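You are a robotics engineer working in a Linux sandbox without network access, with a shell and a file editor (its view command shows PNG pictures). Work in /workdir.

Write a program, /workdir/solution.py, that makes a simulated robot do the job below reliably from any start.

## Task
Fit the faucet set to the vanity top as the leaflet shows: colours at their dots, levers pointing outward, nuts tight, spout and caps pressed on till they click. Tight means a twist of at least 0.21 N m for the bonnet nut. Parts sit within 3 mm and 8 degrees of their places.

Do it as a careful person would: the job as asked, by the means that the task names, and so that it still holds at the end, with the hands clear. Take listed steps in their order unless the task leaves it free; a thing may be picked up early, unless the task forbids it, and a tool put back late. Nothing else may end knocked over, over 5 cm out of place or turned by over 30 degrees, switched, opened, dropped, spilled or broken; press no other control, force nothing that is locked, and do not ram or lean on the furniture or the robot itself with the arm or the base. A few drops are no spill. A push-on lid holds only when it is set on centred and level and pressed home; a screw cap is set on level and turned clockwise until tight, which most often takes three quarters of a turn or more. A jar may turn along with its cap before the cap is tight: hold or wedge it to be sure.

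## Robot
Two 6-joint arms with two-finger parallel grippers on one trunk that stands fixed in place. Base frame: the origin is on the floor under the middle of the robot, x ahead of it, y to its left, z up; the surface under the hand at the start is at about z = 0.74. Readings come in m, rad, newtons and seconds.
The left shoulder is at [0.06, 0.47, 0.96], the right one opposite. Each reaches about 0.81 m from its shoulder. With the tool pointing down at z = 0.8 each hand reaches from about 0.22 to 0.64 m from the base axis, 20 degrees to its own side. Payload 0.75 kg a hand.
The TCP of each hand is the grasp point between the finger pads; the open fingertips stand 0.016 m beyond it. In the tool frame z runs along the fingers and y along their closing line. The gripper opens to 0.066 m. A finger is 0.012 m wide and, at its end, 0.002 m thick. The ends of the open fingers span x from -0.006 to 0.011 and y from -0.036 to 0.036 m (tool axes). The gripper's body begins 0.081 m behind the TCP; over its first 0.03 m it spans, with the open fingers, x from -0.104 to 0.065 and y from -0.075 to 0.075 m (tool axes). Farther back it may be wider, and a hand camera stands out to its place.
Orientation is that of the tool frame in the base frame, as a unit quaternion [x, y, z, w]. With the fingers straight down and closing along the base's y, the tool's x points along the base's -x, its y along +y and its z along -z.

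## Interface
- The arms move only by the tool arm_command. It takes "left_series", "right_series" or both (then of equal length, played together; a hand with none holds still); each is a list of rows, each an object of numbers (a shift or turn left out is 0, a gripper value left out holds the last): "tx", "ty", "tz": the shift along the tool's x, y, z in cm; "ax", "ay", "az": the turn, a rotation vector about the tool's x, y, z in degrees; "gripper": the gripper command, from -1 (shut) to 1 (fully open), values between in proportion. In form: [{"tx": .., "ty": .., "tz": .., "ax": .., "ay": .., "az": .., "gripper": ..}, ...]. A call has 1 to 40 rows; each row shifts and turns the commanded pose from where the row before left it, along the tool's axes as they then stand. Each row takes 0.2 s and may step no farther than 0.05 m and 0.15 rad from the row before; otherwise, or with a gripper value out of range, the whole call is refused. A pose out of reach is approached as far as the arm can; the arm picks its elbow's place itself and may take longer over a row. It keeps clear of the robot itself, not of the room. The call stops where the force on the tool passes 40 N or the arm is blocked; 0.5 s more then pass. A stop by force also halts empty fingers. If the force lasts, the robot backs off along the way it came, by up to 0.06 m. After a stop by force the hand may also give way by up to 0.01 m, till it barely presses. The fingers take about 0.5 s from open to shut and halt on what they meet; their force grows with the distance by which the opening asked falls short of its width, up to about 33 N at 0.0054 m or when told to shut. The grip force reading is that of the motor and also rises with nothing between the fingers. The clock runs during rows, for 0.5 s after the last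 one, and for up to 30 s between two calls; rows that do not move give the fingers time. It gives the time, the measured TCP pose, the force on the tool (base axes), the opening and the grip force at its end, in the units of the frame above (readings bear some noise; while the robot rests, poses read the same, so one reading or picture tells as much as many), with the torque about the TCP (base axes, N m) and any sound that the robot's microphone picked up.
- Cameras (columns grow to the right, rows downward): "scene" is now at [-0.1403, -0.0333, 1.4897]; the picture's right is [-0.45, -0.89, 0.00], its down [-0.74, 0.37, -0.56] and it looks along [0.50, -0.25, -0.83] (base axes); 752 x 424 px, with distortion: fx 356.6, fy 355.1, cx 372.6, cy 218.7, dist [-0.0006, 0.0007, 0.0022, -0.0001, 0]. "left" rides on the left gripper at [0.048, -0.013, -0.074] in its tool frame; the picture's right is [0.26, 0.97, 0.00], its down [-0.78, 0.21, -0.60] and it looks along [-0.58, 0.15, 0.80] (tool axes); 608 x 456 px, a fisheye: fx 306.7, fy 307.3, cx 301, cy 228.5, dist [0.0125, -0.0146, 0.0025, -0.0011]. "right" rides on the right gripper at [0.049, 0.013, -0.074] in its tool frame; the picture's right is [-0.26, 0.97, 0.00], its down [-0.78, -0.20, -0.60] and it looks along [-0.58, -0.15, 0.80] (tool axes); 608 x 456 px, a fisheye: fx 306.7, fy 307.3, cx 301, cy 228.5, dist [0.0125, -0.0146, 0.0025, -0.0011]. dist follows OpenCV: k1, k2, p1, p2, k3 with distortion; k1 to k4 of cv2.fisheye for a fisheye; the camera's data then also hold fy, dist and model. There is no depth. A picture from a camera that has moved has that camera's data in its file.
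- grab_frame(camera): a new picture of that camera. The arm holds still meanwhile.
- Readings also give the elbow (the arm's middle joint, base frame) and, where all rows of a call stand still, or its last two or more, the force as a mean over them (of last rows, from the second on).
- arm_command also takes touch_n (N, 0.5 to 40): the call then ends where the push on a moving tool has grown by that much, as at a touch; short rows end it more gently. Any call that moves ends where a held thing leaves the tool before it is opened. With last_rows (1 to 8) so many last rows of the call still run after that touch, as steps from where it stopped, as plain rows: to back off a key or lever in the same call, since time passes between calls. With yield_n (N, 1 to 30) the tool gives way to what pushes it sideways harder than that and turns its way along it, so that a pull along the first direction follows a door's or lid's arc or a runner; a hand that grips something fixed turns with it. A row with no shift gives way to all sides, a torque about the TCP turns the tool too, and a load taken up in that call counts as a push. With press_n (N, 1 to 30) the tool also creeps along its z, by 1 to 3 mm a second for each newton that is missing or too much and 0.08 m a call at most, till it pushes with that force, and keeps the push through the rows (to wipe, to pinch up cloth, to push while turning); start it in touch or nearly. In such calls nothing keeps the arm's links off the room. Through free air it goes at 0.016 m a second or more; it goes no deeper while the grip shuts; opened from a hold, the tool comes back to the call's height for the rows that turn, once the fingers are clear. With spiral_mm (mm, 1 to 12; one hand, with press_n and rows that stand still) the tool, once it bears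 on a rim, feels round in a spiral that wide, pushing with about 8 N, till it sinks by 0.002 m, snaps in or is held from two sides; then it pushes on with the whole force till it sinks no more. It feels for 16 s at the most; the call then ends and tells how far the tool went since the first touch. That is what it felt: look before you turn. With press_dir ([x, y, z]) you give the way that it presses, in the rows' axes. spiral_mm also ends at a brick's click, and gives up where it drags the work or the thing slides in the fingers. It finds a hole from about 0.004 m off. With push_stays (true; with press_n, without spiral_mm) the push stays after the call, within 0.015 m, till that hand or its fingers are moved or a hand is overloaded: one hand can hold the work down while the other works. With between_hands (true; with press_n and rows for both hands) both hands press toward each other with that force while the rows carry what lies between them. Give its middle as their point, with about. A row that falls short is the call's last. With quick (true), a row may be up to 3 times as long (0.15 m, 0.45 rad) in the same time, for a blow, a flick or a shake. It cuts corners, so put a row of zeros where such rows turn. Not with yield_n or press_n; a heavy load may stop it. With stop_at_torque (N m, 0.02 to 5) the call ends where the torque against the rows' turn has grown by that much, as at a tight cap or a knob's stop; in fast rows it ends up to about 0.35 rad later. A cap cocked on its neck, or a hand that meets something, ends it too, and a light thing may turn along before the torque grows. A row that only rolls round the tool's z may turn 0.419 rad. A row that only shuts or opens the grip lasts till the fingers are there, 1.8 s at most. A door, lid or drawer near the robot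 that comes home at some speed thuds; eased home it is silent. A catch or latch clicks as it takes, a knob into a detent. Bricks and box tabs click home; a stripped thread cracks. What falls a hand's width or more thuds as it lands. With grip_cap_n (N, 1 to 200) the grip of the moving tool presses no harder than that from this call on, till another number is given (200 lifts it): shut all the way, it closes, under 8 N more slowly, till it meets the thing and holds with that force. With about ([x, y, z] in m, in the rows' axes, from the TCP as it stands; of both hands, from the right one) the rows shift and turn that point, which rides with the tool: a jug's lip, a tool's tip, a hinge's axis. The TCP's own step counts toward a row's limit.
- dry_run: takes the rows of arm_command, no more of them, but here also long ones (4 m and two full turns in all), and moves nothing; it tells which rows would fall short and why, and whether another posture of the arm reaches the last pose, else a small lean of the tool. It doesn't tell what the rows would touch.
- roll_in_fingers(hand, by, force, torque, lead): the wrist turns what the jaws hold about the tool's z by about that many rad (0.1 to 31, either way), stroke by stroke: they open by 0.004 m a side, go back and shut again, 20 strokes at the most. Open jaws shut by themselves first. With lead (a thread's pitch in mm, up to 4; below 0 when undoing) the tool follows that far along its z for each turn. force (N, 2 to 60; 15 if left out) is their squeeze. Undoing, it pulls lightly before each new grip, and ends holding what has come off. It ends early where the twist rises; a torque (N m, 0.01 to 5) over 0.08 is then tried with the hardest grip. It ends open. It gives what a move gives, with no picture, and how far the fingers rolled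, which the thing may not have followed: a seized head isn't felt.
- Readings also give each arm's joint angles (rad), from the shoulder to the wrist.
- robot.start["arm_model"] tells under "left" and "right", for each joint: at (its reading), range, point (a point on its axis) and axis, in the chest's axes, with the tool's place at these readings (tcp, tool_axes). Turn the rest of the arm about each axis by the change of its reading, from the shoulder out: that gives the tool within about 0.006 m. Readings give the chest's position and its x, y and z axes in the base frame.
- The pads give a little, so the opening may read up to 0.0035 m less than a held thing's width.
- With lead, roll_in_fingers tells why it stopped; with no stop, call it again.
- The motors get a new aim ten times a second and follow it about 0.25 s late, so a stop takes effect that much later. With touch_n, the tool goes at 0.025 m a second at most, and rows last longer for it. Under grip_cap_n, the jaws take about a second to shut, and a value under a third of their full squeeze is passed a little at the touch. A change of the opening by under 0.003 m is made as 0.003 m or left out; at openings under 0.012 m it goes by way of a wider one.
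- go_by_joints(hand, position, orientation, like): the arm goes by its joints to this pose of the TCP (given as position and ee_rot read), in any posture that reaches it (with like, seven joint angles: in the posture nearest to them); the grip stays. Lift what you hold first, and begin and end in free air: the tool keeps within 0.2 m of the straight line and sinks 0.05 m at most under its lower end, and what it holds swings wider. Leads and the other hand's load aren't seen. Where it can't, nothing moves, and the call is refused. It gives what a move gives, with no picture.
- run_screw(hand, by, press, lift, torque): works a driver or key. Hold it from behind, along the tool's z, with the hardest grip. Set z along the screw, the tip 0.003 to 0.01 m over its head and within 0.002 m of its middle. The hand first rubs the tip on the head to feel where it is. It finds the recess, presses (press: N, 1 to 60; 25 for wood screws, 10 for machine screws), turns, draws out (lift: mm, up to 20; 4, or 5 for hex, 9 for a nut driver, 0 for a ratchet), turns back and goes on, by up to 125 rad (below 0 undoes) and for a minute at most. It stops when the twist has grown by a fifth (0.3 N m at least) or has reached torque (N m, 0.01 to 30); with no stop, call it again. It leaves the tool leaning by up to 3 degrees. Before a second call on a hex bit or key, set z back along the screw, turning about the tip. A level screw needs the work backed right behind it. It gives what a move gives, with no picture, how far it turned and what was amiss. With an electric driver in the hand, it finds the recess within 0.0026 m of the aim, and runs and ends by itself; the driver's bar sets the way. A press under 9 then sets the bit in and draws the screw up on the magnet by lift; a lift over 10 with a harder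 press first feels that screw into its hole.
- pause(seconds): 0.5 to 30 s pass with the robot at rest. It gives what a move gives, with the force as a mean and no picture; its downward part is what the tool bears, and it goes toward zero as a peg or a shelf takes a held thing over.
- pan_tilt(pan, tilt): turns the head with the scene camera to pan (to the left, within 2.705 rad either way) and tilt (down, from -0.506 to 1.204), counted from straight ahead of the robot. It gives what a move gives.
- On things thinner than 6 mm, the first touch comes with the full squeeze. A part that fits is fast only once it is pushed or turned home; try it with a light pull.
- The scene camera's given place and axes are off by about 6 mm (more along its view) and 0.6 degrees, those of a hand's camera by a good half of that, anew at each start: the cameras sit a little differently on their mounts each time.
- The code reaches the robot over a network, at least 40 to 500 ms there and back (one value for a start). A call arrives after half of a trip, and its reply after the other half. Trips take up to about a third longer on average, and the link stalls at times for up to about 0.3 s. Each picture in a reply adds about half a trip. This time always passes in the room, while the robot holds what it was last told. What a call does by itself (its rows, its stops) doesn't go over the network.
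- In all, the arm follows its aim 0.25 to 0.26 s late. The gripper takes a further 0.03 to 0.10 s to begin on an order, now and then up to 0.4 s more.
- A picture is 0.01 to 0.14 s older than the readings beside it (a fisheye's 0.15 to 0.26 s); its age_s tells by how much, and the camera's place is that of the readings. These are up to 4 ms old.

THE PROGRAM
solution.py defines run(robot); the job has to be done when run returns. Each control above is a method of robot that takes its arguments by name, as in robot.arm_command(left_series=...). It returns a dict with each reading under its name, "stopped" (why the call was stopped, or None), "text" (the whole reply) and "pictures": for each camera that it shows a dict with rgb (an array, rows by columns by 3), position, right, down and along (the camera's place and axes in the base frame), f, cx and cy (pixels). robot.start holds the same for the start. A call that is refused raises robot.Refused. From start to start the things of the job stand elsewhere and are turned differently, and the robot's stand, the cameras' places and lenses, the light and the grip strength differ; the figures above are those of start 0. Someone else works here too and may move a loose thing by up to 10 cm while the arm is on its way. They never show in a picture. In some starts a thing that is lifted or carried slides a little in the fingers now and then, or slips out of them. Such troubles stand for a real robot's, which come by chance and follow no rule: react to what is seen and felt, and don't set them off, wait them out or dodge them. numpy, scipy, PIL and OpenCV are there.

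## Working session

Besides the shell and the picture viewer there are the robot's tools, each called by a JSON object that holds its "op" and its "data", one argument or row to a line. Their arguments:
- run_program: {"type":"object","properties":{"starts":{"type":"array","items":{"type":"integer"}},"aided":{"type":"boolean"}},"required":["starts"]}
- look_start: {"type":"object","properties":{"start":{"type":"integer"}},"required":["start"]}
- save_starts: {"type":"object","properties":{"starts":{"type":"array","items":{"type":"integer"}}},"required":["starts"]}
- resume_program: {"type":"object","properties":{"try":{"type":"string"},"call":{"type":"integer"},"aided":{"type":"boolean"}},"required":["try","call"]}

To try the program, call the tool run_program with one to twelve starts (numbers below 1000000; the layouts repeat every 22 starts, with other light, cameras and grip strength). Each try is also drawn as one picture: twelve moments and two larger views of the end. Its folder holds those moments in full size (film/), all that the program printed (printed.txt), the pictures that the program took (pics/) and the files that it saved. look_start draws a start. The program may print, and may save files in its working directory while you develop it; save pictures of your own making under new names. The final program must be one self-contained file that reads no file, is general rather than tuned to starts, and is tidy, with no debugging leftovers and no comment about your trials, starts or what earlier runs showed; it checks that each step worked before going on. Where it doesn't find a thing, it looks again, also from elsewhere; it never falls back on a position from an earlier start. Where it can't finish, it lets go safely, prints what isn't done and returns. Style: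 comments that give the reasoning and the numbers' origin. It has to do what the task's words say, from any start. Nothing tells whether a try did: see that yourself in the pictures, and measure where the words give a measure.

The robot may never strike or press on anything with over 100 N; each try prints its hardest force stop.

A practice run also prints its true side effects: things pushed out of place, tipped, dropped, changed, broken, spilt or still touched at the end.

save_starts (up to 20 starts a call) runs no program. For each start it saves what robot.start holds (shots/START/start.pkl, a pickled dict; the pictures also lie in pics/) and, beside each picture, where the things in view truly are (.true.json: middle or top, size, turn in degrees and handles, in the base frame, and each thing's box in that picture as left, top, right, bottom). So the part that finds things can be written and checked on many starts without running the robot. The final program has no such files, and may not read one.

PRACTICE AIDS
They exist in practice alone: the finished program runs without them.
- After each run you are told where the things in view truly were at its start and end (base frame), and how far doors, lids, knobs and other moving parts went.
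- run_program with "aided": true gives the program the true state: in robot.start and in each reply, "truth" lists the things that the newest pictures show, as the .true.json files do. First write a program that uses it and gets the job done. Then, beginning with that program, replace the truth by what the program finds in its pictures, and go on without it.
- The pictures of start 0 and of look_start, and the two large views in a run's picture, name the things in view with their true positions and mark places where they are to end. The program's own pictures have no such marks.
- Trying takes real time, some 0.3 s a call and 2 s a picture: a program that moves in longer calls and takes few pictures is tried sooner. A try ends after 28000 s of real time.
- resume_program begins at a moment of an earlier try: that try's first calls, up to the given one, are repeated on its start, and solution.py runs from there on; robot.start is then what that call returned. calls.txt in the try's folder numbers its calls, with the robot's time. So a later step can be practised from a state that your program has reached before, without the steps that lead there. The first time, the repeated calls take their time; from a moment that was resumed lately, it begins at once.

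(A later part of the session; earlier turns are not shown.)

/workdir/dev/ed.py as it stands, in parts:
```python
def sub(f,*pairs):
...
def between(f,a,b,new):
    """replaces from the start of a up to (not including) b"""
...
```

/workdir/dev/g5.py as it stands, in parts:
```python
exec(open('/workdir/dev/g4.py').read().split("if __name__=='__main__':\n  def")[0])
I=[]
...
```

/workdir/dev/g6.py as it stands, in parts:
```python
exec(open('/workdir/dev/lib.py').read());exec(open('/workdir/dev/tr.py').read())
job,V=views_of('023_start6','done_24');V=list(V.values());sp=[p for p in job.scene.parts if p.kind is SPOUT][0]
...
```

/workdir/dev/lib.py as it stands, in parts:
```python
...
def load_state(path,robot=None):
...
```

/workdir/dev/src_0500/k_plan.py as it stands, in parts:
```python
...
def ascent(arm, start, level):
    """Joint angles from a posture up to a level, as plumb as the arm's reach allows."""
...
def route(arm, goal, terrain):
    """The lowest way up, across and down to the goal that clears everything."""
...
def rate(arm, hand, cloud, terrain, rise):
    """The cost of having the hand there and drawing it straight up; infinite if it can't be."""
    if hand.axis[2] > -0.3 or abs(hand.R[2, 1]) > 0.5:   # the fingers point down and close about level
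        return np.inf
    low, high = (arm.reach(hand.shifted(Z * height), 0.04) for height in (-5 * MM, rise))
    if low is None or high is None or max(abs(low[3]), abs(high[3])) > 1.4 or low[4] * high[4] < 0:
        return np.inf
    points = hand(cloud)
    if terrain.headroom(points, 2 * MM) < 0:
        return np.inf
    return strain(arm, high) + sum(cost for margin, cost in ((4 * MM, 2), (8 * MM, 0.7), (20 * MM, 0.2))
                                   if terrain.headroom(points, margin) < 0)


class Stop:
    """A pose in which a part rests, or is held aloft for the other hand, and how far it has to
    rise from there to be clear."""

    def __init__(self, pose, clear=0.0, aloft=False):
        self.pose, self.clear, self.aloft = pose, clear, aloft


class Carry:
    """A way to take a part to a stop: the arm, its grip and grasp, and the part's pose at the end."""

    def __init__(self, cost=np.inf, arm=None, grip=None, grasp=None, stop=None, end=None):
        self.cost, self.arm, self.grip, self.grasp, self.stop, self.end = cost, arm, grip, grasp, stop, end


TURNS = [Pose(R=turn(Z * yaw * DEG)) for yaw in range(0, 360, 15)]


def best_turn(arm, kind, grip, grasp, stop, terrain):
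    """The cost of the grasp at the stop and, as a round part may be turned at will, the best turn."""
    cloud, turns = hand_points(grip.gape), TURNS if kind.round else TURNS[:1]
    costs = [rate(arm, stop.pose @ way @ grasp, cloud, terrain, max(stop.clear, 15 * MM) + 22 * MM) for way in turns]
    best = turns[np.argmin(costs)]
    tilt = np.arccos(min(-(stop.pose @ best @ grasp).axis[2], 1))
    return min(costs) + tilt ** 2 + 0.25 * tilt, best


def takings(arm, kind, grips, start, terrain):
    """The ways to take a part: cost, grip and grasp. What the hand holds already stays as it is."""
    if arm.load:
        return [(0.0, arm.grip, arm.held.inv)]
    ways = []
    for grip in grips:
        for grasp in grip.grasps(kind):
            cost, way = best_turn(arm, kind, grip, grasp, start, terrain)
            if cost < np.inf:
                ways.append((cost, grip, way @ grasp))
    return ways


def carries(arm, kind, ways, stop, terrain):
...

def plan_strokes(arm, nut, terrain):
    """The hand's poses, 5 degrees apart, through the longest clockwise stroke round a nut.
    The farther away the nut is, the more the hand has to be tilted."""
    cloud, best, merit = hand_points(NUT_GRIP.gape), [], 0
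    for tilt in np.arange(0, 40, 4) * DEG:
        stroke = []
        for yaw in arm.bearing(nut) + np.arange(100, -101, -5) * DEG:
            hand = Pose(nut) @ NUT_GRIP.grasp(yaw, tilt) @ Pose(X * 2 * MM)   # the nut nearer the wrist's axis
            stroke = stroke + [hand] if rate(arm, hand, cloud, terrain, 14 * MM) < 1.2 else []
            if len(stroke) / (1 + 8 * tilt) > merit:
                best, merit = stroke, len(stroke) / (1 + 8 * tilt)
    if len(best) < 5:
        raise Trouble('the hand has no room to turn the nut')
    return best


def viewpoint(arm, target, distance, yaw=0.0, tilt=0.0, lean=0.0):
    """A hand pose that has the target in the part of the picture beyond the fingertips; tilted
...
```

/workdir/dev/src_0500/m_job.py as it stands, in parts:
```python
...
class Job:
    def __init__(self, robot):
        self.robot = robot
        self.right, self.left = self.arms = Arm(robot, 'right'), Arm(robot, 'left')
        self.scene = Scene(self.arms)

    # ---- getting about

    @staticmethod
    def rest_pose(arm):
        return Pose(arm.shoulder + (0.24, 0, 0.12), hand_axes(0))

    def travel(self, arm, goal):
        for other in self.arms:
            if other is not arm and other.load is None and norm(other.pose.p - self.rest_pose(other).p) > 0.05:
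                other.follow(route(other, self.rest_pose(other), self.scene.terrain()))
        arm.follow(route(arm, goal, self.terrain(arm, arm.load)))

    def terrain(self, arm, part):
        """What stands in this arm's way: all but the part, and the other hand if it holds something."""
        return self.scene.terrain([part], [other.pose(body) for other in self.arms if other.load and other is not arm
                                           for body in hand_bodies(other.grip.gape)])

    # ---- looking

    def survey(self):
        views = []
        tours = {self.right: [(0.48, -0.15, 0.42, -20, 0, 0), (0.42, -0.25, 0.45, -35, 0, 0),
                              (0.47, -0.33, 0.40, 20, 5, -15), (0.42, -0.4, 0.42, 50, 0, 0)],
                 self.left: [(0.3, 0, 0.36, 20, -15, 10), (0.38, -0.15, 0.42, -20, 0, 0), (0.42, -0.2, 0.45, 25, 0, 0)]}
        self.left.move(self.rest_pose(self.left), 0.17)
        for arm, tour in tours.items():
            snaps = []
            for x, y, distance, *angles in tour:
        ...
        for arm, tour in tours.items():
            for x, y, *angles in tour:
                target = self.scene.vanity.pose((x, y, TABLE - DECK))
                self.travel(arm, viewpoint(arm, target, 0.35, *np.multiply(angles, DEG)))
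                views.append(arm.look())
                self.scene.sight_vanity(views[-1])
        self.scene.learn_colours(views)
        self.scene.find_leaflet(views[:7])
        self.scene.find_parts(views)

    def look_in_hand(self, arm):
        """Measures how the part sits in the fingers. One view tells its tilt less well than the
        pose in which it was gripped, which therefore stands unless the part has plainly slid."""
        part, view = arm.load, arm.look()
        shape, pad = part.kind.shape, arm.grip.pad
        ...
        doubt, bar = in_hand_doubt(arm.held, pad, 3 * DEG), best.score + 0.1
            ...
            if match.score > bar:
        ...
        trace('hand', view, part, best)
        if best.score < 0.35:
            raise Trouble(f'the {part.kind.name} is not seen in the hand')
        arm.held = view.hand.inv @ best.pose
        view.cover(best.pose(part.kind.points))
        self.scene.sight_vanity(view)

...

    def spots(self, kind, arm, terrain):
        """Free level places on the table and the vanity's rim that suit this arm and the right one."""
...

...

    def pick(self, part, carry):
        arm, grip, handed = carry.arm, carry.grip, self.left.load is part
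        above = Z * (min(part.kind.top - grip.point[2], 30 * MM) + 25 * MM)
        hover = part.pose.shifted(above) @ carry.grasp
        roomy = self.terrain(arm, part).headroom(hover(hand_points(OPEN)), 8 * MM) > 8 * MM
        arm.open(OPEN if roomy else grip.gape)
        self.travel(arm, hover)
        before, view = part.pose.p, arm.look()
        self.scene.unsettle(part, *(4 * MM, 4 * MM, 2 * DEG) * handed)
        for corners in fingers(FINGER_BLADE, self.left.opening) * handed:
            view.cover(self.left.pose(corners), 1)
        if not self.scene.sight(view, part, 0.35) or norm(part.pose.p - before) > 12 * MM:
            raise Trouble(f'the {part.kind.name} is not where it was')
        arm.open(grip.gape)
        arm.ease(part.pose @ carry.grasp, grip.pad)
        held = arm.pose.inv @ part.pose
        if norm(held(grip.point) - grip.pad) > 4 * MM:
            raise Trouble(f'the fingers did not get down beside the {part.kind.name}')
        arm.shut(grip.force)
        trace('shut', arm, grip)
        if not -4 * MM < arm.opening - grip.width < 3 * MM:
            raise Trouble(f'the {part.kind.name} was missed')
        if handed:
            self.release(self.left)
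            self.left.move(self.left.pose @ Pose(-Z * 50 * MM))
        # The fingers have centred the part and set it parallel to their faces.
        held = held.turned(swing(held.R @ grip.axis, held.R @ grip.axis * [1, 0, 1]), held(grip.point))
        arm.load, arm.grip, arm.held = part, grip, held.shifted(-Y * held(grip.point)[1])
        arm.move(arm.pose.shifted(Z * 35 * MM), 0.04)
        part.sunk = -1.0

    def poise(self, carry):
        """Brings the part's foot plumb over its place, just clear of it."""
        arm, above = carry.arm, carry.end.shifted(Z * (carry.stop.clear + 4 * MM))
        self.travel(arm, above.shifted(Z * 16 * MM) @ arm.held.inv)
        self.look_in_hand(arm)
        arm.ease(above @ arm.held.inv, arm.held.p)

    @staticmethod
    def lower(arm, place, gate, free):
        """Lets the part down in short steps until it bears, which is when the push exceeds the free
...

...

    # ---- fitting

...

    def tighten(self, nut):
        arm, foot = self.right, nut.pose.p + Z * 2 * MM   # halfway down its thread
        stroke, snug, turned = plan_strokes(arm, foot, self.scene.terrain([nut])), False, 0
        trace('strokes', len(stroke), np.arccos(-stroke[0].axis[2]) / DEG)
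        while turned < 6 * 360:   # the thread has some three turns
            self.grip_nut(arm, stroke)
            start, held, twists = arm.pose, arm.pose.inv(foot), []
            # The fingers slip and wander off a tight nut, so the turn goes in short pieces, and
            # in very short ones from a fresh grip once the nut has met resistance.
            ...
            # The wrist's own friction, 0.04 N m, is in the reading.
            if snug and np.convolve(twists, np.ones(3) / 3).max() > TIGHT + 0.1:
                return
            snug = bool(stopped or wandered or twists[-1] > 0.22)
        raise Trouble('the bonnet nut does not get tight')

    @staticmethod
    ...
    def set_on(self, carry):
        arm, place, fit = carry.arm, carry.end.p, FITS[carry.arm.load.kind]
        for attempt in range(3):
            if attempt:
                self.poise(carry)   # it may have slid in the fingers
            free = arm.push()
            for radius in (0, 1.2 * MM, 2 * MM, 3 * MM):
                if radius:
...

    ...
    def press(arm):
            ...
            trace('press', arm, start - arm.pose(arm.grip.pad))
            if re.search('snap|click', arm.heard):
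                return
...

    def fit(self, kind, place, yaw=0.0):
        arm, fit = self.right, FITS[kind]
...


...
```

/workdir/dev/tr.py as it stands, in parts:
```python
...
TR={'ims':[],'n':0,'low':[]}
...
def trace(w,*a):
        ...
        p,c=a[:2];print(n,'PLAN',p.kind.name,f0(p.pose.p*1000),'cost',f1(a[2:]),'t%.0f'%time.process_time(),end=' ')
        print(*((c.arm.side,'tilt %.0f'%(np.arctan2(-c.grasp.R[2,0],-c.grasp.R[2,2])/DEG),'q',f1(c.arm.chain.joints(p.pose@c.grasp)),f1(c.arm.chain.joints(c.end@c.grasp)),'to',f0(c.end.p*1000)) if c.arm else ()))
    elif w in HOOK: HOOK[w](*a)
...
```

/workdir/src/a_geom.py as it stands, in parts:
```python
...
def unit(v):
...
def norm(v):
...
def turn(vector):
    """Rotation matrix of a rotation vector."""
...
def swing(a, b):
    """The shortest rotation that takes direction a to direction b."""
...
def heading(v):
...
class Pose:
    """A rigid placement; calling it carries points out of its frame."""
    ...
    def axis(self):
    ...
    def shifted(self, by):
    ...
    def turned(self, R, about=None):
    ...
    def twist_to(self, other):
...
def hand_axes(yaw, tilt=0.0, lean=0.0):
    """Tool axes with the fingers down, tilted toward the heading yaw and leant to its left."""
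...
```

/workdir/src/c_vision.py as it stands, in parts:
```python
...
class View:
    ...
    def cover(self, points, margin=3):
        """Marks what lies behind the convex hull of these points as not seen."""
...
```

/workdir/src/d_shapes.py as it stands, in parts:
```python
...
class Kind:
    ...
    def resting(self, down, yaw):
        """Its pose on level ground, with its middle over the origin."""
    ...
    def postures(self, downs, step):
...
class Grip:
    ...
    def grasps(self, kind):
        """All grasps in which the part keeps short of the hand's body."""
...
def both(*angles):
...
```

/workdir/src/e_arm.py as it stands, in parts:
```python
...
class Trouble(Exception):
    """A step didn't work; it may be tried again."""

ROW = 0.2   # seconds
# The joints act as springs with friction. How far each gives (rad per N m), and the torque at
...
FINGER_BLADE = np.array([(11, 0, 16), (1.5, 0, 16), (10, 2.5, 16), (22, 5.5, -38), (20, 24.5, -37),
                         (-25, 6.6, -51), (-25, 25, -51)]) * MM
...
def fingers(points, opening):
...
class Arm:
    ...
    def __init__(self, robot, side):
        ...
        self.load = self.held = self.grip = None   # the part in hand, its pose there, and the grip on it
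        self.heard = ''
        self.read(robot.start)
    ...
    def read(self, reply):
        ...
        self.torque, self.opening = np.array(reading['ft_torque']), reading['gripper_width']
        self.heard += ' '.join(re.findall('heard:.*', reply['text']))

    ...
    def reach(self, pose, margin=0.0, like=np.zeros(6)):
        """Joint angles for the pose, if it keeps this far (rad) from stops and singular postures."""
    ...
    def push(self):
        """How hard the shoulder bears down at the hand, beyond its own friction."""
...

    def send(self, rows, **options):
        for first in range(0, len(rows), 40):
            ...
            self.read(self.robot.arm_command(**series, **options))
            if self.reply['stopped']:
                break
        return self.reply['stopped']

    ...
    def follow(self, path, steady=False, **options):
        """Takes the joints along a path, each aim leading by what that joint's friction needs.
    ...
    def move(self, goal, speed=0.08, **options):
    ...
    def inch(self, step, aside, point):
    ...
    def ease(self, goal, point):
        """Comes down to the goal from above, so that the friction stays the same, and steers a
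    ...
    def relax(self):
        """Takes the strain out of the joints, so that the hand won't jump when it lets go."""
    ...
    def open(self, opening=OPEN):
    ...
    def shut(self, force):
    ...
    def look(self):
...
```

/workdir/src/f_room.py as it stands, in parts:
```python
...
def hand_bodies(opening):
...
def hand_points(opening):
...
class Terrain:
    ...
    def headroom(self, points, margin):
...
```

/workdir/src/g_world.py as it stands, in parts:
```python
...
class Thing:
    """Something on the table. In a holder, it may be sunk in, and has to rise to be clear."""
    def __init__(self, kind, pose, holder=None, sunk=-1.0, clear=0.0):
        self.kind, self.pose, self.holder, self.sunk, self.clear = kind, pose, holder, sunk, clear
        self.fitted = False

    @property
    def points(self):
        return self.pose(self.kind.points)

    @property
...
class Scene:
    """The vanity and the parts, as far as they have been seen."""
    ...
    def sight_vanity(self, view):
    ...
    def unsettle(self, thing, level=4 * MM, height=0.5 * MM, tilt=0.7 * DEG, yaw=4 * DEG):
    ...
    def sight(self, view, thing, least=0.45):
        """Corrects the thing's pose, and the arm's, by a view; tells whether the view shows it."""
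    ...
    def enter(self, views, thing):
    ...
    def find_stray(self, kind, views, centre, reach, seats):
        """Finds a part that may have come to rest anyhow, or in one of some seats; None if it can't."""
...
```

```bash
cd /workdir && python3 - <<'E'
import sys;sys.path.insert(0,'dev')
from ed import *
f='src/k_plan.py'
sub(f,'''    if hand.axis[2] > -0.3 or abs(hand.R[2, 1]) > 0.5:   # the fingers point down and close about level''','''    if hand.axis[2] > -0.3 or abs(hand.R[2, 1]) > 0.8:   # the fingers have to come down on either side''')
between(f,'class Stop:','def plan_strokes','''class Stop:
    """A pose in which a part rests, or is held aloft for the other hand, and how far it has to
    rise from there to be clear."""

    def __init__(self, pose, clear=0.0, aloft=False):
        self.pose, self.clear, self.aloft = pose, clear, aloft


class Carry:
    """A way to take a part to a stop: the arm, its grip and grasp, and the part's pose at the end."""

    def __init__(self, cost=np.inf, arm=None, grip=None, grasp=None, stop=None, end=None):
        self.cost, self.arm, self.grip, self.grasp, self.stop, self.end = cost, arm, grip, grasp, stop, end


TURNS = [Pose(R=turn(Z * yaw * DEG)) for yaw in range(0, 360, 15)]


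def turns(arm, kind, grip, grasp, stop, terrain):
    """A round part may be turned at will: the turns in which the grasp does at the stop, with
    their costs, the best first."""
    cloud, found = hand_points(grip.gape), []
    for way in TURNS if kind.round else TURNS[:1]:
        hand = stop.pose @ way @ grasp
        cost = rate(arm, hand, cloud, terrain, max(stop.clear, 15 * MM) + 22 * MM)
        if cost < np.inf:
            tilt = np.arccos(min(-hand.axis[2], 1))
            found.append((cost + tilt ** 2 + 0.25 * tilt + hand.R[2, 1] ** 2, way))
    return sorted(found, key=lambda pair: pair[0])


def takings(arm, kind, grips, start, terrain, misses=()):
    """The ways to take a part, the best first. Hand poses like those that have missed cost more."""
    def penalty(hand):
        return sum(3 * np.exp(-norm(hand.twist_to(miss) / np.repeat([0.03, 0.6], 3)) ** 2) for miss in misses)

    found = []
    for grip in grips:
        for grasp in grip.grasps(kind):
            found += cheapest(Carry(cost + grip.cost + penalty(start.pose @ way @ grasp), arm, grip, way @ grasp)
                              for cost, way in turns(arm, kind, grip, grasp, start, terrain))[:1]
    return cheapest(found)[:20]


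def carries(kind, ways, stop, terrain):
    """Those of the ways that also do at the stop, the best first."""
    return cheapest(Carry(taking.cost + cost, taking.arm, taking.grip, taking.grasp, stop, stop.pose @ way)
                    for taking in ways for cost, way in turns(taking.arm, kind, taking.grip, taking.grasp, stop, terrain))


def cheapest(ways):
    return sorted(ways, key=lambda way: way.cost)


class Planner:
    """Finds the next carry on a part's best way to its goal, which only the right arm reaches."""

    def __init__(self, scene, part, goal, misses):
        self.scene, self.part, self.kind, self.goal, self.misses = scene, part, part.kind, goal, misses
        self.right, self.left = scene.arms
        self.terrain = scene.terrain([part])

    def finish(self, start, giver=None):
        """The best carry from a stop to the goal. At a stop aloft, the giver's hand is in the way."""
        grips, terrain = [grip for grip in GRIPS[self.kind] if not grip.rough], self.terrain
        if giver:
            grips = RELAYS[self.kind][1]
            terrain = self.scene.terrain([self.part], [giver(body) for body in hand_bodies(OPEN / 2)])
        ways = takings(self.right, self.kind, grips, start, terrain, self.misses)
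        return (carries(self.kind, ways, self.goal, terrain) + [Carry()])[0]

    def stops(self, arm):
        """Free places on the table and on the vanity's rim that suit this arm and the right one."""
        kind, stops = self.kind, []
        table = box(range(-260, 41, 30), both(*range(270, 481, 30)), [-85])
        rim = np.r_[box(range(-190, -50, 30), both(150), [0]), box([-199], range(-120, 121, 30), [0])]
        points = sorted(self.scene.vanity.pose(np.r_[table, rim]),
                        key=lambda point: sum((norm(point - a.shoulder) - 0.45) ** 2 for a in (arm, self.right)))
        low = [point for point in points if point[2] < DECK - MM and point[0] > 0.27]

        def free(places, posture):
            body, near = posture(kind.points), self.terrain.height
            return [Stop(posture.shifted(place)) for place in places if near(place + body, 16 * MM).max() < place[2] + MM
                    and near(place + 1.3 * body).min() > place[2] - MM]

        if kind in RELAYS and arm is self.left:
            stops += [Stop(Pose(point + Z * 0.11), aloft=True) for point in low[:6:2]]
        elif kind not in (*RELAYS, SPOUT):
            stops += [stop for yaw in range(0, 1 if kind.round else 360, 90)
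                      for stop in free(points, kind.resting(-Z, yaw * DEG))[:16:2 if kind.round else 5]]
        if self.part.pose.axis[2] < 0.7:
            # What has fallen over may have to be laid on its side first. A lever tips there by itself.
            sides = [-X] if kind is LEVER else kind.falls[:1 if kind.round else 2]
            roomy = [point for point in low if self.terrain.height(point, 60 * MM) < DECK - 0.03]
            stops += [stop for posture in kind.postures(sides, 45) for stop in free(roomy, posture)[:8:4]]
        return stops

    def next_carry(self):
        kind, start = self.kind, Stop(self.part.pose, self.part.clear)
        held = [Carry(0.0, arm, arm.grip, arm.held.inv) for arm in self.scene.arms if arm.load]
        best = Carry()
        if not held:
            best = self.finish(start)
        elif self.left.load and kind in RELAYS:
            best = self.finish(start, self.left.pose)
        elif self.right.load and not self.right.grip.rough:
            best = (carries(kind, held, self.goal, self.terrain) + [best])[0]
        total, detour = best.cost, 1.5
        for arm in () if total < (np.inf if held else 2) else [held[0].arm] if held else self.scene.arms:
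            grips = RELAYS[kind][0] if kind in RELAYS and arm is self.left else GRIPS[kind]
            ways = held or takings(arm, kind, grips, start, self.terrain, self.misses)
            for stop in self.stops(arm):
                ways = [way for way in ways if way.cost + detour < total]
                for first in carries(kind, ways, stop, self.terrain)[:24 if stop.aloft else 1:2]:
                    if first.cost + detour < total:
                        # The giver is taken to be a little higher, as the part may slide down in its fingers.
                        rest = self.finish(Stop(first.end), stop.aloft and first.end.shifted(Z * 6 * MM) @ first.grasp).cost
                        if first.end.axis[2] > start.pose.axis[2] + 0.5 and not stop.aloft:
                            rest = min(rest, 10)   # more upright is better, though the way on isn't in sight yet
                        if first.cost + detour + rest < total:
                            best, total = first, first.cost + detour + rest
        trace('plan', self.part, best, total)
        if total == np.inf:
            raise Trouble(f'no way was found to carry the {kind.name}')
        return best


''')
open(f,'a').write('''

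def lookouts(arm, target, distance, tilts, terrain):
    """Three hand poses from which the target is in plain sight: the nearest, then the most different."""
    eyes, chosen = {}, []
    for yaw, tilt in itertools.product(range(-75, 76, 25), tilts):
        pose = viewpoint(arm, target, distance, yaw * DEG, tilt * DEG)
        if pose and abs(arm.reach(pose)[3]) < 1.2 and terrain.headroom(pose(hand_points(OPEN)), 20 * MM) > 18 * MM:
            eyes[pose] = pose(arm.mount.p)
    plain = [pose for pose, eye in eyes.items()
             if terrain.headroom(np.linspace(target + 0.04 * unit(eye - target), eye, 40), 8 * MM) > 0]
    while eyes and len(chosen) < min(3, len(eyes)):
        def novelty(pose):
            return min([norm(eyes[pose] - eyes[other]) for other in chosen],
                       default=-0.1 * norm(arm.pose.twist_to(pose))) + (pose in plain)

        chosen.append(max((pose for pose in eyes if pose not in chosen), key=novelty))
    return chosen
''')
f='src/e_arm.py'
sub(f,'''            if self.reply['stopped']:
                break
''','''            if self.load and (self.opening < self.grip.width / 2 or 'left the tool' in self.reply['text']):
                raise Astray(self.load, self.pose.p, 'slipped out of the fingers')
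            if self.reply['stopped']:
                break
''','''ROW = 0.2 ''','''class Astray(Trouble):
    """A part has to be looked for, round the place where it last was."""

    def __init__(self, part, place, why):
        super().__init__(f'the {part.kind.name} {why}')
        self.part, self.place = part, place


ROW = 0.2 ''')
f='src/m_job.py'
between(f,'        self.scene = Scene(self.arms)','    # ---- looking','''        self.scene = Scene(self.arms)
        self.astray, self.misses = None, []

    # ---- getting about

    @staticmethod
    def rest_pose(arm):
        return Pose(arm.shoulder + (0.24, 0, 0.12), hand_axes(0))

    def other(self, arm):
        return self.left if arm is self.right else self.right

    def terrain(self, arm, part=None):
        """What stands in this arm's way: the other hand, and all things but the part."""
        other = self.other(arm)
        return self.scene.terrain([part, arm.load], [other.pose(body) for body in hand_bodies(other.opening)])

    def park(self, arm):
        if arm.load is None and norm(arm.pose.p - self.rest_pose(arm).p) > 0.05:
            arm.follow(route(arm, self.rest_pose(arm), self.terrain(arm)))

    def travel(self, arm, goal):
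        # Where a part has just changed hands, the right one is on top and has to leave first.
        if arm is self.left or norm(self.left.pose.p - arm.pose.p) > 0.2:
            self.park(self.other(arm))
        arm.follow(route(arm, goal, self.terrain(arm)))
        self.park(self.other(arm))

''')
sub(f,'''        self.scene.find_parts(views)
''','''        self.find_parts(views)

    def areas(self, near):
        """The middles of the patches into which the table falls, the nearest first."""
        middles = self.scene.vanity.pose(np.r_[box((-170, 60), both(290, 480), [-85]), box((-90, 90), [0], [-85])])
        return sorted(middles, key=lambda middle: norm(middle - near))

    def look_round(self, target, distance, tilts=(-24, -5, 15)):
        """Views of a place from several sides, taken as they are asked for."""
        arm = min(self.arms, key=lambda arm: norm(target - arm.shoulder))
        for pose in lookouts(arm, target, distance, tilts, self.scene.terrain()):
            self.travel(arm, pose)
            if arm.opening < OPEN - 3 * MM:
                arm.open()
            view = arm.look()
            self.scene.sight_vanity(view)
            yield view

    def find_parts(self, views):
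        missing = self.scene.find_parts(views)
        for middle in self.areas(self.right.shoulder):
            if missing:
                missing = self.scene.find_parts(list(self.look_round(middle, 0.3)))
        if missing:
            raise Trouble('not found: ' + ', '.join(missing))

    def hunt(self, goal):
        """Finds the part that has gone astray. It may also be back in its holder, or on its goal."""
        part, last = self.astray.part, self.astray.place
        seats = [part] + [Thing(part.kind, goal.pose.shifted(Z * up), clear=goal.clear - up)
                          for up in np.arange(0, goal.clear, 6 * MM)]
        for middle in [np.r_[last[:2], min(self.scene.terrain().height(last), DECK)]] + self.areas(last):
            found = self.scene.find_stray(part.kind, list(self.look_round(middle, 0.3)), middle, 0.17, seats)
            if found:
                views = list(self.look_round(found.middle, 0.17 + np.ptp(part.kind.points) / 2))
                found = self.scene.find_stray(part.kind, views, found.middle, 0.04, seats)
            if found:
                self.astray = None
                return self.scene.enter(views, found)
        raise Trouble(f'the {part.kind.name} is nowhere to be seen')
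''','''        if best.score < 0.35:
            raise Trouble(f'the {part.kind.name} is not seen in the hand')
        arm.held = view.hand.inv @ best.pose
''','''        if best.score > 0.35:
            arm.held = view.hand.inv @ best.pose
''')
between(f,'    def spots(self','    # ---- fitting','''    def pick(self, part, carry):
        arm, grip, handed = carry.arm, carry.grip, self.left.load is part
        grasp = part.pose @ carry.grasp
        hover = grasp.shifted(Z * (min(part.points[:, 2].max() - grasp(grip.pad)[2], 30 * MM) + 25 * MM))
        roomy = self.scene.terrain([part]).headroom(hover(hand_points(OPEN)), 8 * MM) > 8 * MM
        arm.grip = grip
        arm.open(OPEN if roomy else grip.gape)
        self.travel(arm, hover)
        before, view = part.middle, arm.look()
        self.scene.unsettle(part, *(4 * MM, 4 * MM, 2 * DEG) * handed)
        for corners in fingers(FINGER_BLADE, self.left.opening) * handed:
            view.cover(self.left.pose(corners), 1)
        self.misses.append(grasp)
        if not self.scene.sight(view, part, 0.35) or norm(part.middle - before) > 12 * MM:
            if handed:
                raise Trouble(f'the {part.kind.name} is not seen in the other hand')
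            raise Astray(part, before, 'is not where it was')
        arm.open(grip.gape)
        arm.ease(part.pose @ carry.grasp, grip.pad)
        held = arm.pose.inv @ part.pose
        if norm(held(grip.point) - grip.pad) > 4 * MM:
            raise Trouble(f'the fingers did not get down beside the {part.kind.name}')
        arm.shut(grip.force)
        trace('shut', arm, grip)
        if not max(grip.width - 4 * MM, grip.width / 2) < arm.opening < grip.width + 3 * MM:
            raise Trouble(f'the {part.kind.name} was missed')
        self.misses.pop()
        # The fingers have centred the part and set it parallel to their faces.
        held = held.turned(swing(held.R @ grip.axis, held.R @ grip.axis * [1, 0, 1]), held(grip.point))
        arm.load, arm.held = part, held.shifted(-Y * held(grip.point)[1])
        if handed:
            self.release(self.left)
            self.left.move(self.left.pose @ Pose(-Z * 50 * MM))
        arm.move(arm.pose.shifted(Z * 35 * MM), 0.04)

    def poise(self, carry):
        """Brings the part's foot plumb over its place, just clear of it."""
        arm, above = carry.arm, carry.end.shifted(Z * (carry.stop.clear + 4 * MM))
        self.travel(arm, above.shifted(Z * 16 * MM) @ arm.held.inv)
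        self.look_in_hand(arm)
        arm.ease(above @ arm.held.inv, arm.held.p)

    @staticmethod
    def lower(arm, place, gate, free):
        """Lets the part down in short steps until it bears, which is when the push exceeds the free
        one. It is steered till it is in its gate. Gives its foot's height over its place."""
        for _ in range(40):
            off = place - arm.pose(arm.held.p)
            height = -off[2]
            trace('lower', arm, off)
            if arm.push() > free + 2.2 or height < -4 * MM:
                break
            step = np.clip(0.6 * min(height, abs(height - gate)), 2.5 * MM, 6 * MM)
            arm.inch(-Z * step, 0.7 * off * (height > gate - 4 * MM), arm.held.p)
        return height

    @staticmethod
    def release(arm):
        arm.load = None
        arm.relax()
        arm.open(arm.grip.gape)

    @staticmethod
    def withdraw(arm, part):
        arm.follow(ascent(arm, arm.q, part.points[:, 2].max() + 35 * MM)[1:])

    def set_down(self, carry):
        arm, part = carry.arm, carry.arm.load
        self.lower(arm, carry.end.p, 5 * MM, arm.free_push())
        part.put(Pose([*arm.pose(arm.held.p)[:2], carry.end.p[2]], carry.end.R))
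        self.release(arm)
        self.withdraw(arm, part)

    def fetch(self, part, goal):
        """Brings the part over its goal in the right hand, by way of other stops if need be."""
        for _ in range(5):
            for arm in self.arms:
                if arm.load:
                    part.put(arm.pose @ arm.held)
            carry = Planner(self.scene, part, goal, self.misses).next_carry()
            if carry.arm.load is None:
                self.pick(part, carry)
            self.poise(carry)
            if carry.stop is goal:
                return carry
            if not carry.stop.aloft:
                self.set_down(carry)
        raise Trouble(f'the {part.kind.name} could not be brought over')

''')
sub(f,'''        trace('strokes', len(stroke), np.arccos(-stroke[0].axis[2]) / DEG)
''','''        trace('strokes', len(stroke), np.arccos(-stroke[0].axis[2]) / DEG)
        arm.grip = NUT_GRIP
        arm.open(NUT_GRIP.gape)
        self.travel(arm, stroke[0].shifted(Z * 12 * MM))
''','''    def tighten(self, nut):
        arm, foot = self.right, nut.pose.p + Z * 2 * MM''','''    def tighten(self, nut, home):
        arm, foot = self.right, home.p + Z * 2 * MM''','''> TIGHT + 0.1:
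                return
''','''> TIGHT + 0.1:
                if not self.sits(nut, home):
                    raise Trouble('the bonnet nut binds before it is down')
                return
''','free = arm.push()\n','free = arm.free_push()\n',"for attempt in range(3):\n            if attempt","for attempt in range(2):\n            if attempt",
"if re.search('snap|click', arm.heard):","if arm.clicked:")
between(f,'    def fit(self, kind',None,'''    def sits(self, part, pose):
        """Looks whether the part has that pose, with something to spare of the 3 mm and 8 degrees."""
        part.pose, seen = pose, False
        self.scene.unsettle(part, 1.2 * MM, 5 * MM, 3 * DEG, 6 * DEG)
        for view in self.look_round(part.middle, 0.15 + part.kind.top / 2, tilts=(30,)):
            if self.scene.sight(view, part):
                seen, off, skew = True, part.middle - pose(part.kind.middle), pose.twist_to(part.pose)[3:]
                trace('sits', self, part, off, skew)
                if norm(off) < 2.6 * MM and norm(skew[:2 if part.kind.round else 3]) < 6 * DEG:
                    return True
        if not seen and not part.fitted:
            raise Astray(part, pose.p, 'is not seen in its place')
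        return False

    def place(self, kind, home):
        """Sets a part of this kind on its place, and presses it home if it is a push fit."""
        arm, fit, pressed = self.right, FITS[kind], kind in (*CAPS, SPOUT)
        goal = Stop(home.shifted(Z * (fit.rest - fit.home)), fit.clear - fit.rest)
        part = self.hunt(goal) if self.astray else arm.load or self.left.load or min(
            (part for part in self.scene.parts if part.kind is kind and not part.fitted),
            key=lambda part: norm(part.pose.p - home.p))
        if not (pressed and arm.load and arm.clicked):
            self.set_on(self.fetch(part, goal))
        trace('down', self, part, home)
        if pressed:
            self.press(arm)
        part.put(home, sunk=-fit.home, clear=goal.clear)
        self.release(arm)
        self.withdraw(arm, part)
        if not pressed and not self.sits(part, goal.pose):
            raise Trouble(f'the {kind.name} does not sit right')
        part.fitted = True
        return part

    # ---- keeping at it

    def recover(self):
        """Opens the fingers that hold nothing."""
        for arm in self.arms:
            if arm.grip and not arm.load and arm.opening < arm.grip.gape - 3 * MM:
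                self.release(arm)

    def persist(self, action, *arguments, tries=9):
        for left in range(tries)[::-1]:
            try:
                self.recover()
                return action(*arguments)
            except (Trouble, self.robot.Refused) as trouble:
                trace('FAIL', trouble)
                if isinstance(trouble, Astray):
                    self.astray, self.left.load, self.right.load = trouble, None, None
                    self.scene.parts.remove(trouble.part)
                if not left:
                    raise Trouble(trouble) from None

    def fit(self, kind, place, yaw=0.0):
        home = self.scene.vanity.pose @ Pose(place + Z * FITS[kind].home, turn(Z * yaw))
        self.misses, self.right.clicked = [], False
        part = self.persist(self.place, kind, home)
        if kind is NUT:
            self.persist(self.tighten, part, home, tries=3)
        part.pose = home
        trace('done', self, part, home)


def steps(red_side):
    """The leaflet's steps in their order: a kind of part, its place and, if that matters, its heading."""
    hot, cold = VALVES[red_side], VALVES[1 - red_side]
    return [(CARTRIDGES[0], hot), (CARTRIDGES[1], cold), (NUT, hot), (NUT, cold),
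            (RING, cold), (RING, hot), (RING, SHANK), (SLEEVE, SHANK), (BELL, hot), (BELL, cold),
            (LEVER, hot, heading(hot)), (LEVER, cold, heading(cold)), (CAPS[0], hot), (CAPS[1], cold),
            (STOPPER, DRAIN), (PIN, GUIDE), (SPOUT, SHANK, heading(DRAIN))]
''')
sub('src/g_world.py','''        self.fitted = False

''','''        self.fitted = False

    def put(self, pose, sunk=-1.0, clear=0.0):
        self.pose, self.holder, self.sunk, self.clear = pose, None, sunk, clear

''')
sub('src/e_arm.py',"self.heard = ''","self.clicked = False","self.heard += ' '.join(re.findall('heard:.*', reply['text']))","self.clicked |= bool(re.search('heard:.*(snap|click)', reply['text']))",
'''    def send(self''','''    def free_push(self):
        """The push as it reads while the hand sinks freely. It reads less as long as the shoulder rests."""
        return np.clip(self.push(), 0.5, 2)

    def send(self''')
E
cat > dev/d7.py <<'E'
exec(open('/workdir/dev/lib.py').read());exec(open('/workdir/dev/tr.py').read())
class R: n=0
TR['r']=R
def upgrade(job):
    for p in job.scene.parts:
        if not hasattr(p,'clear'): p.clear={LEVER:.02,SPOUT:.04}.get(p.kind,max(p.sunk,0));p.holder=None
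    job.astray=None;job.misses=[]
    for a in job.arms: a.clicked=False;a.grip=None
    return job
_t=trace
def trace(w,*a):
    if a[2]>float(os.environ.get('C',2.5)) or a[0].pose.p[2]>.84: _t(w,*a)
if __name__=='__main__':
 for f in sys.argv[1:]:
  job=upgrade(load_state(f));print(f)
  for kind,place,*yaw in steps(0):
    fit=FITS[kind];home=job.scene.vanity.pose@Pose(place+Z*fit.home,turn(Z*(yaw or [0])[0]))
    try:
      part=min((p for p in job.scene.parts if p.kind is kind and not p.fitted),key=lambda p:norm(p.pose.p-home.p));g=Stop(home.shifted(Z * (fit.rest - fit.home)), fit.clear - fit.rest)
      for i in range(3):
        c=Planner(job.scene,part,g,[]).next_carry();part.put(c.end)
        job.left.load=None
        if c.stop.aloft: job.left.load=part;job.left.grip=c.grip;job.left.held=c.grasp.inv;job.left.q=job.left.reach(c.end@c.grasp)
        if c.stop is g: break
    except (Trouble,ValueError) as e: print(e);job.left.load=None
    part.pose=home;part.fitted=True
E
sed -i "s/'tilt %.0f'%(np.arctan2(-c.grasp.R\[2,0\],-c.grasp.R\[2,2\])\/DEG)/'g%g tilt %.0f\/%.0f'%(c.grip.cost,np.arctan2(-c.grasp.R[2,0],-c.grasp.R[2,2])\/DEG,np.arcsin(c.grasp.R[2,1])\/DEG)/" dev/tr.py; time python3 dev/d7.py dev/job_021_start0.pkl runs/022_start{8,15,13}/done_37.pkl | cut -c1-170
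```

```text
dev/job_021_start0.pkl
0 PLAN blue cartridge (517 89 746) cost (2.9) t1 right g0 tilt 48/0 q (0.9 1.1 0.9 0.3 0.3 -0.4) (-0.1 0.6 1.5 0.5 1.7 -2.5) to (422 -401 831)
0 PLAN bonnet nut (204 -527 740) cost (inf) t2 
no way was found to carry the bonnet nut
runs/022_start8/done_37.pkl
0 PLAN blue cartridge (561 80 746) cost (7.3) t13 left g0 tilt -48/0 q (-0.5 0.9 1.2 -1.1 0.7 -1.4) (-0.9 0.7 1.3 -0.9 1.2 -1.3) to (287 -32 850)
0 PLAN blue cartridge (287 -32 850) cost (1.5) t13 right g0 tilt 24/0 q (1.1 0.3 1.7 -0.2 0.8 0.5) (0.1 -0.0 2.2 0.1 0.5 -0.2) to (425 -404 831)
min() iterable argument is empty
runs/022_start15/done_37.pkl
0 PLAN red cartridge (529 71 746) cost (2.8) t17 right g0 tilt 48/0 q (1.0 1.1 0.9 -0.8 0.4 0.8) (0.4 0.8 1.2 0.8 1.4 -2.1) to (476 -143 830)
0 PLAN blue cartridge (525 191 746) cost (7.1) t20 left g0 tilt -48/0 q (-0.3 1.0 1.0 -0.8 1.4 -1.0) (-0.8 0.6 1.4 -0.9 1.3 -1.1) to (305 24 850)
0 PLAN blue cartridge (305 24 850) cost (1.5) t20 right g0 tilt 24/0 q (1.2 0.5 1.4 -0.3 0.8 0.4) (0.3 0.1 2.0 -0.1 0.6 -0.0) to (477 -347 831)
0 PLAN lift pin (526 131 746) cost (4.6) t29 right g1 tilt 56/0 q (0.9 1.1 0.7 0.5 0.4 -0.7) (0.1 0.7 1.4 0.9 1.4 -2.1) to (516 -245 825)
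runs/022_start13/done_37.pkl
0 PLAN blue cartridge (600 142 746) cost (7.3) t33 left g0 tilt -48/0 q (-0.3 1.0 1.0 -1.0 1.0 -1.4) (-0.8 0.9 1.0 -0.8 1.7 -1.0) to (282 20 850)
0 PLAN blue cartridge (282 20 850) cost (1.6) t33 right g0 tilt 24/0 q (1.3 0.5 1.3 -0.4 1.1 1.2) (0.3 0.1 2.0 0.0 0.6 0.0) to (482 -351 831)
0 PLAN lift pin (572 88 746) cost (4.5) t45 right g1 tilt 56/0 q (0.8 1.1 0.8 0.1 0.3 -0.1) (0.1 0.7 1.3 1.0 1.5 -2.0) to (521 -249 825)
real	0m45.271s
user	0m44.641s
sys	0m0.709s
```

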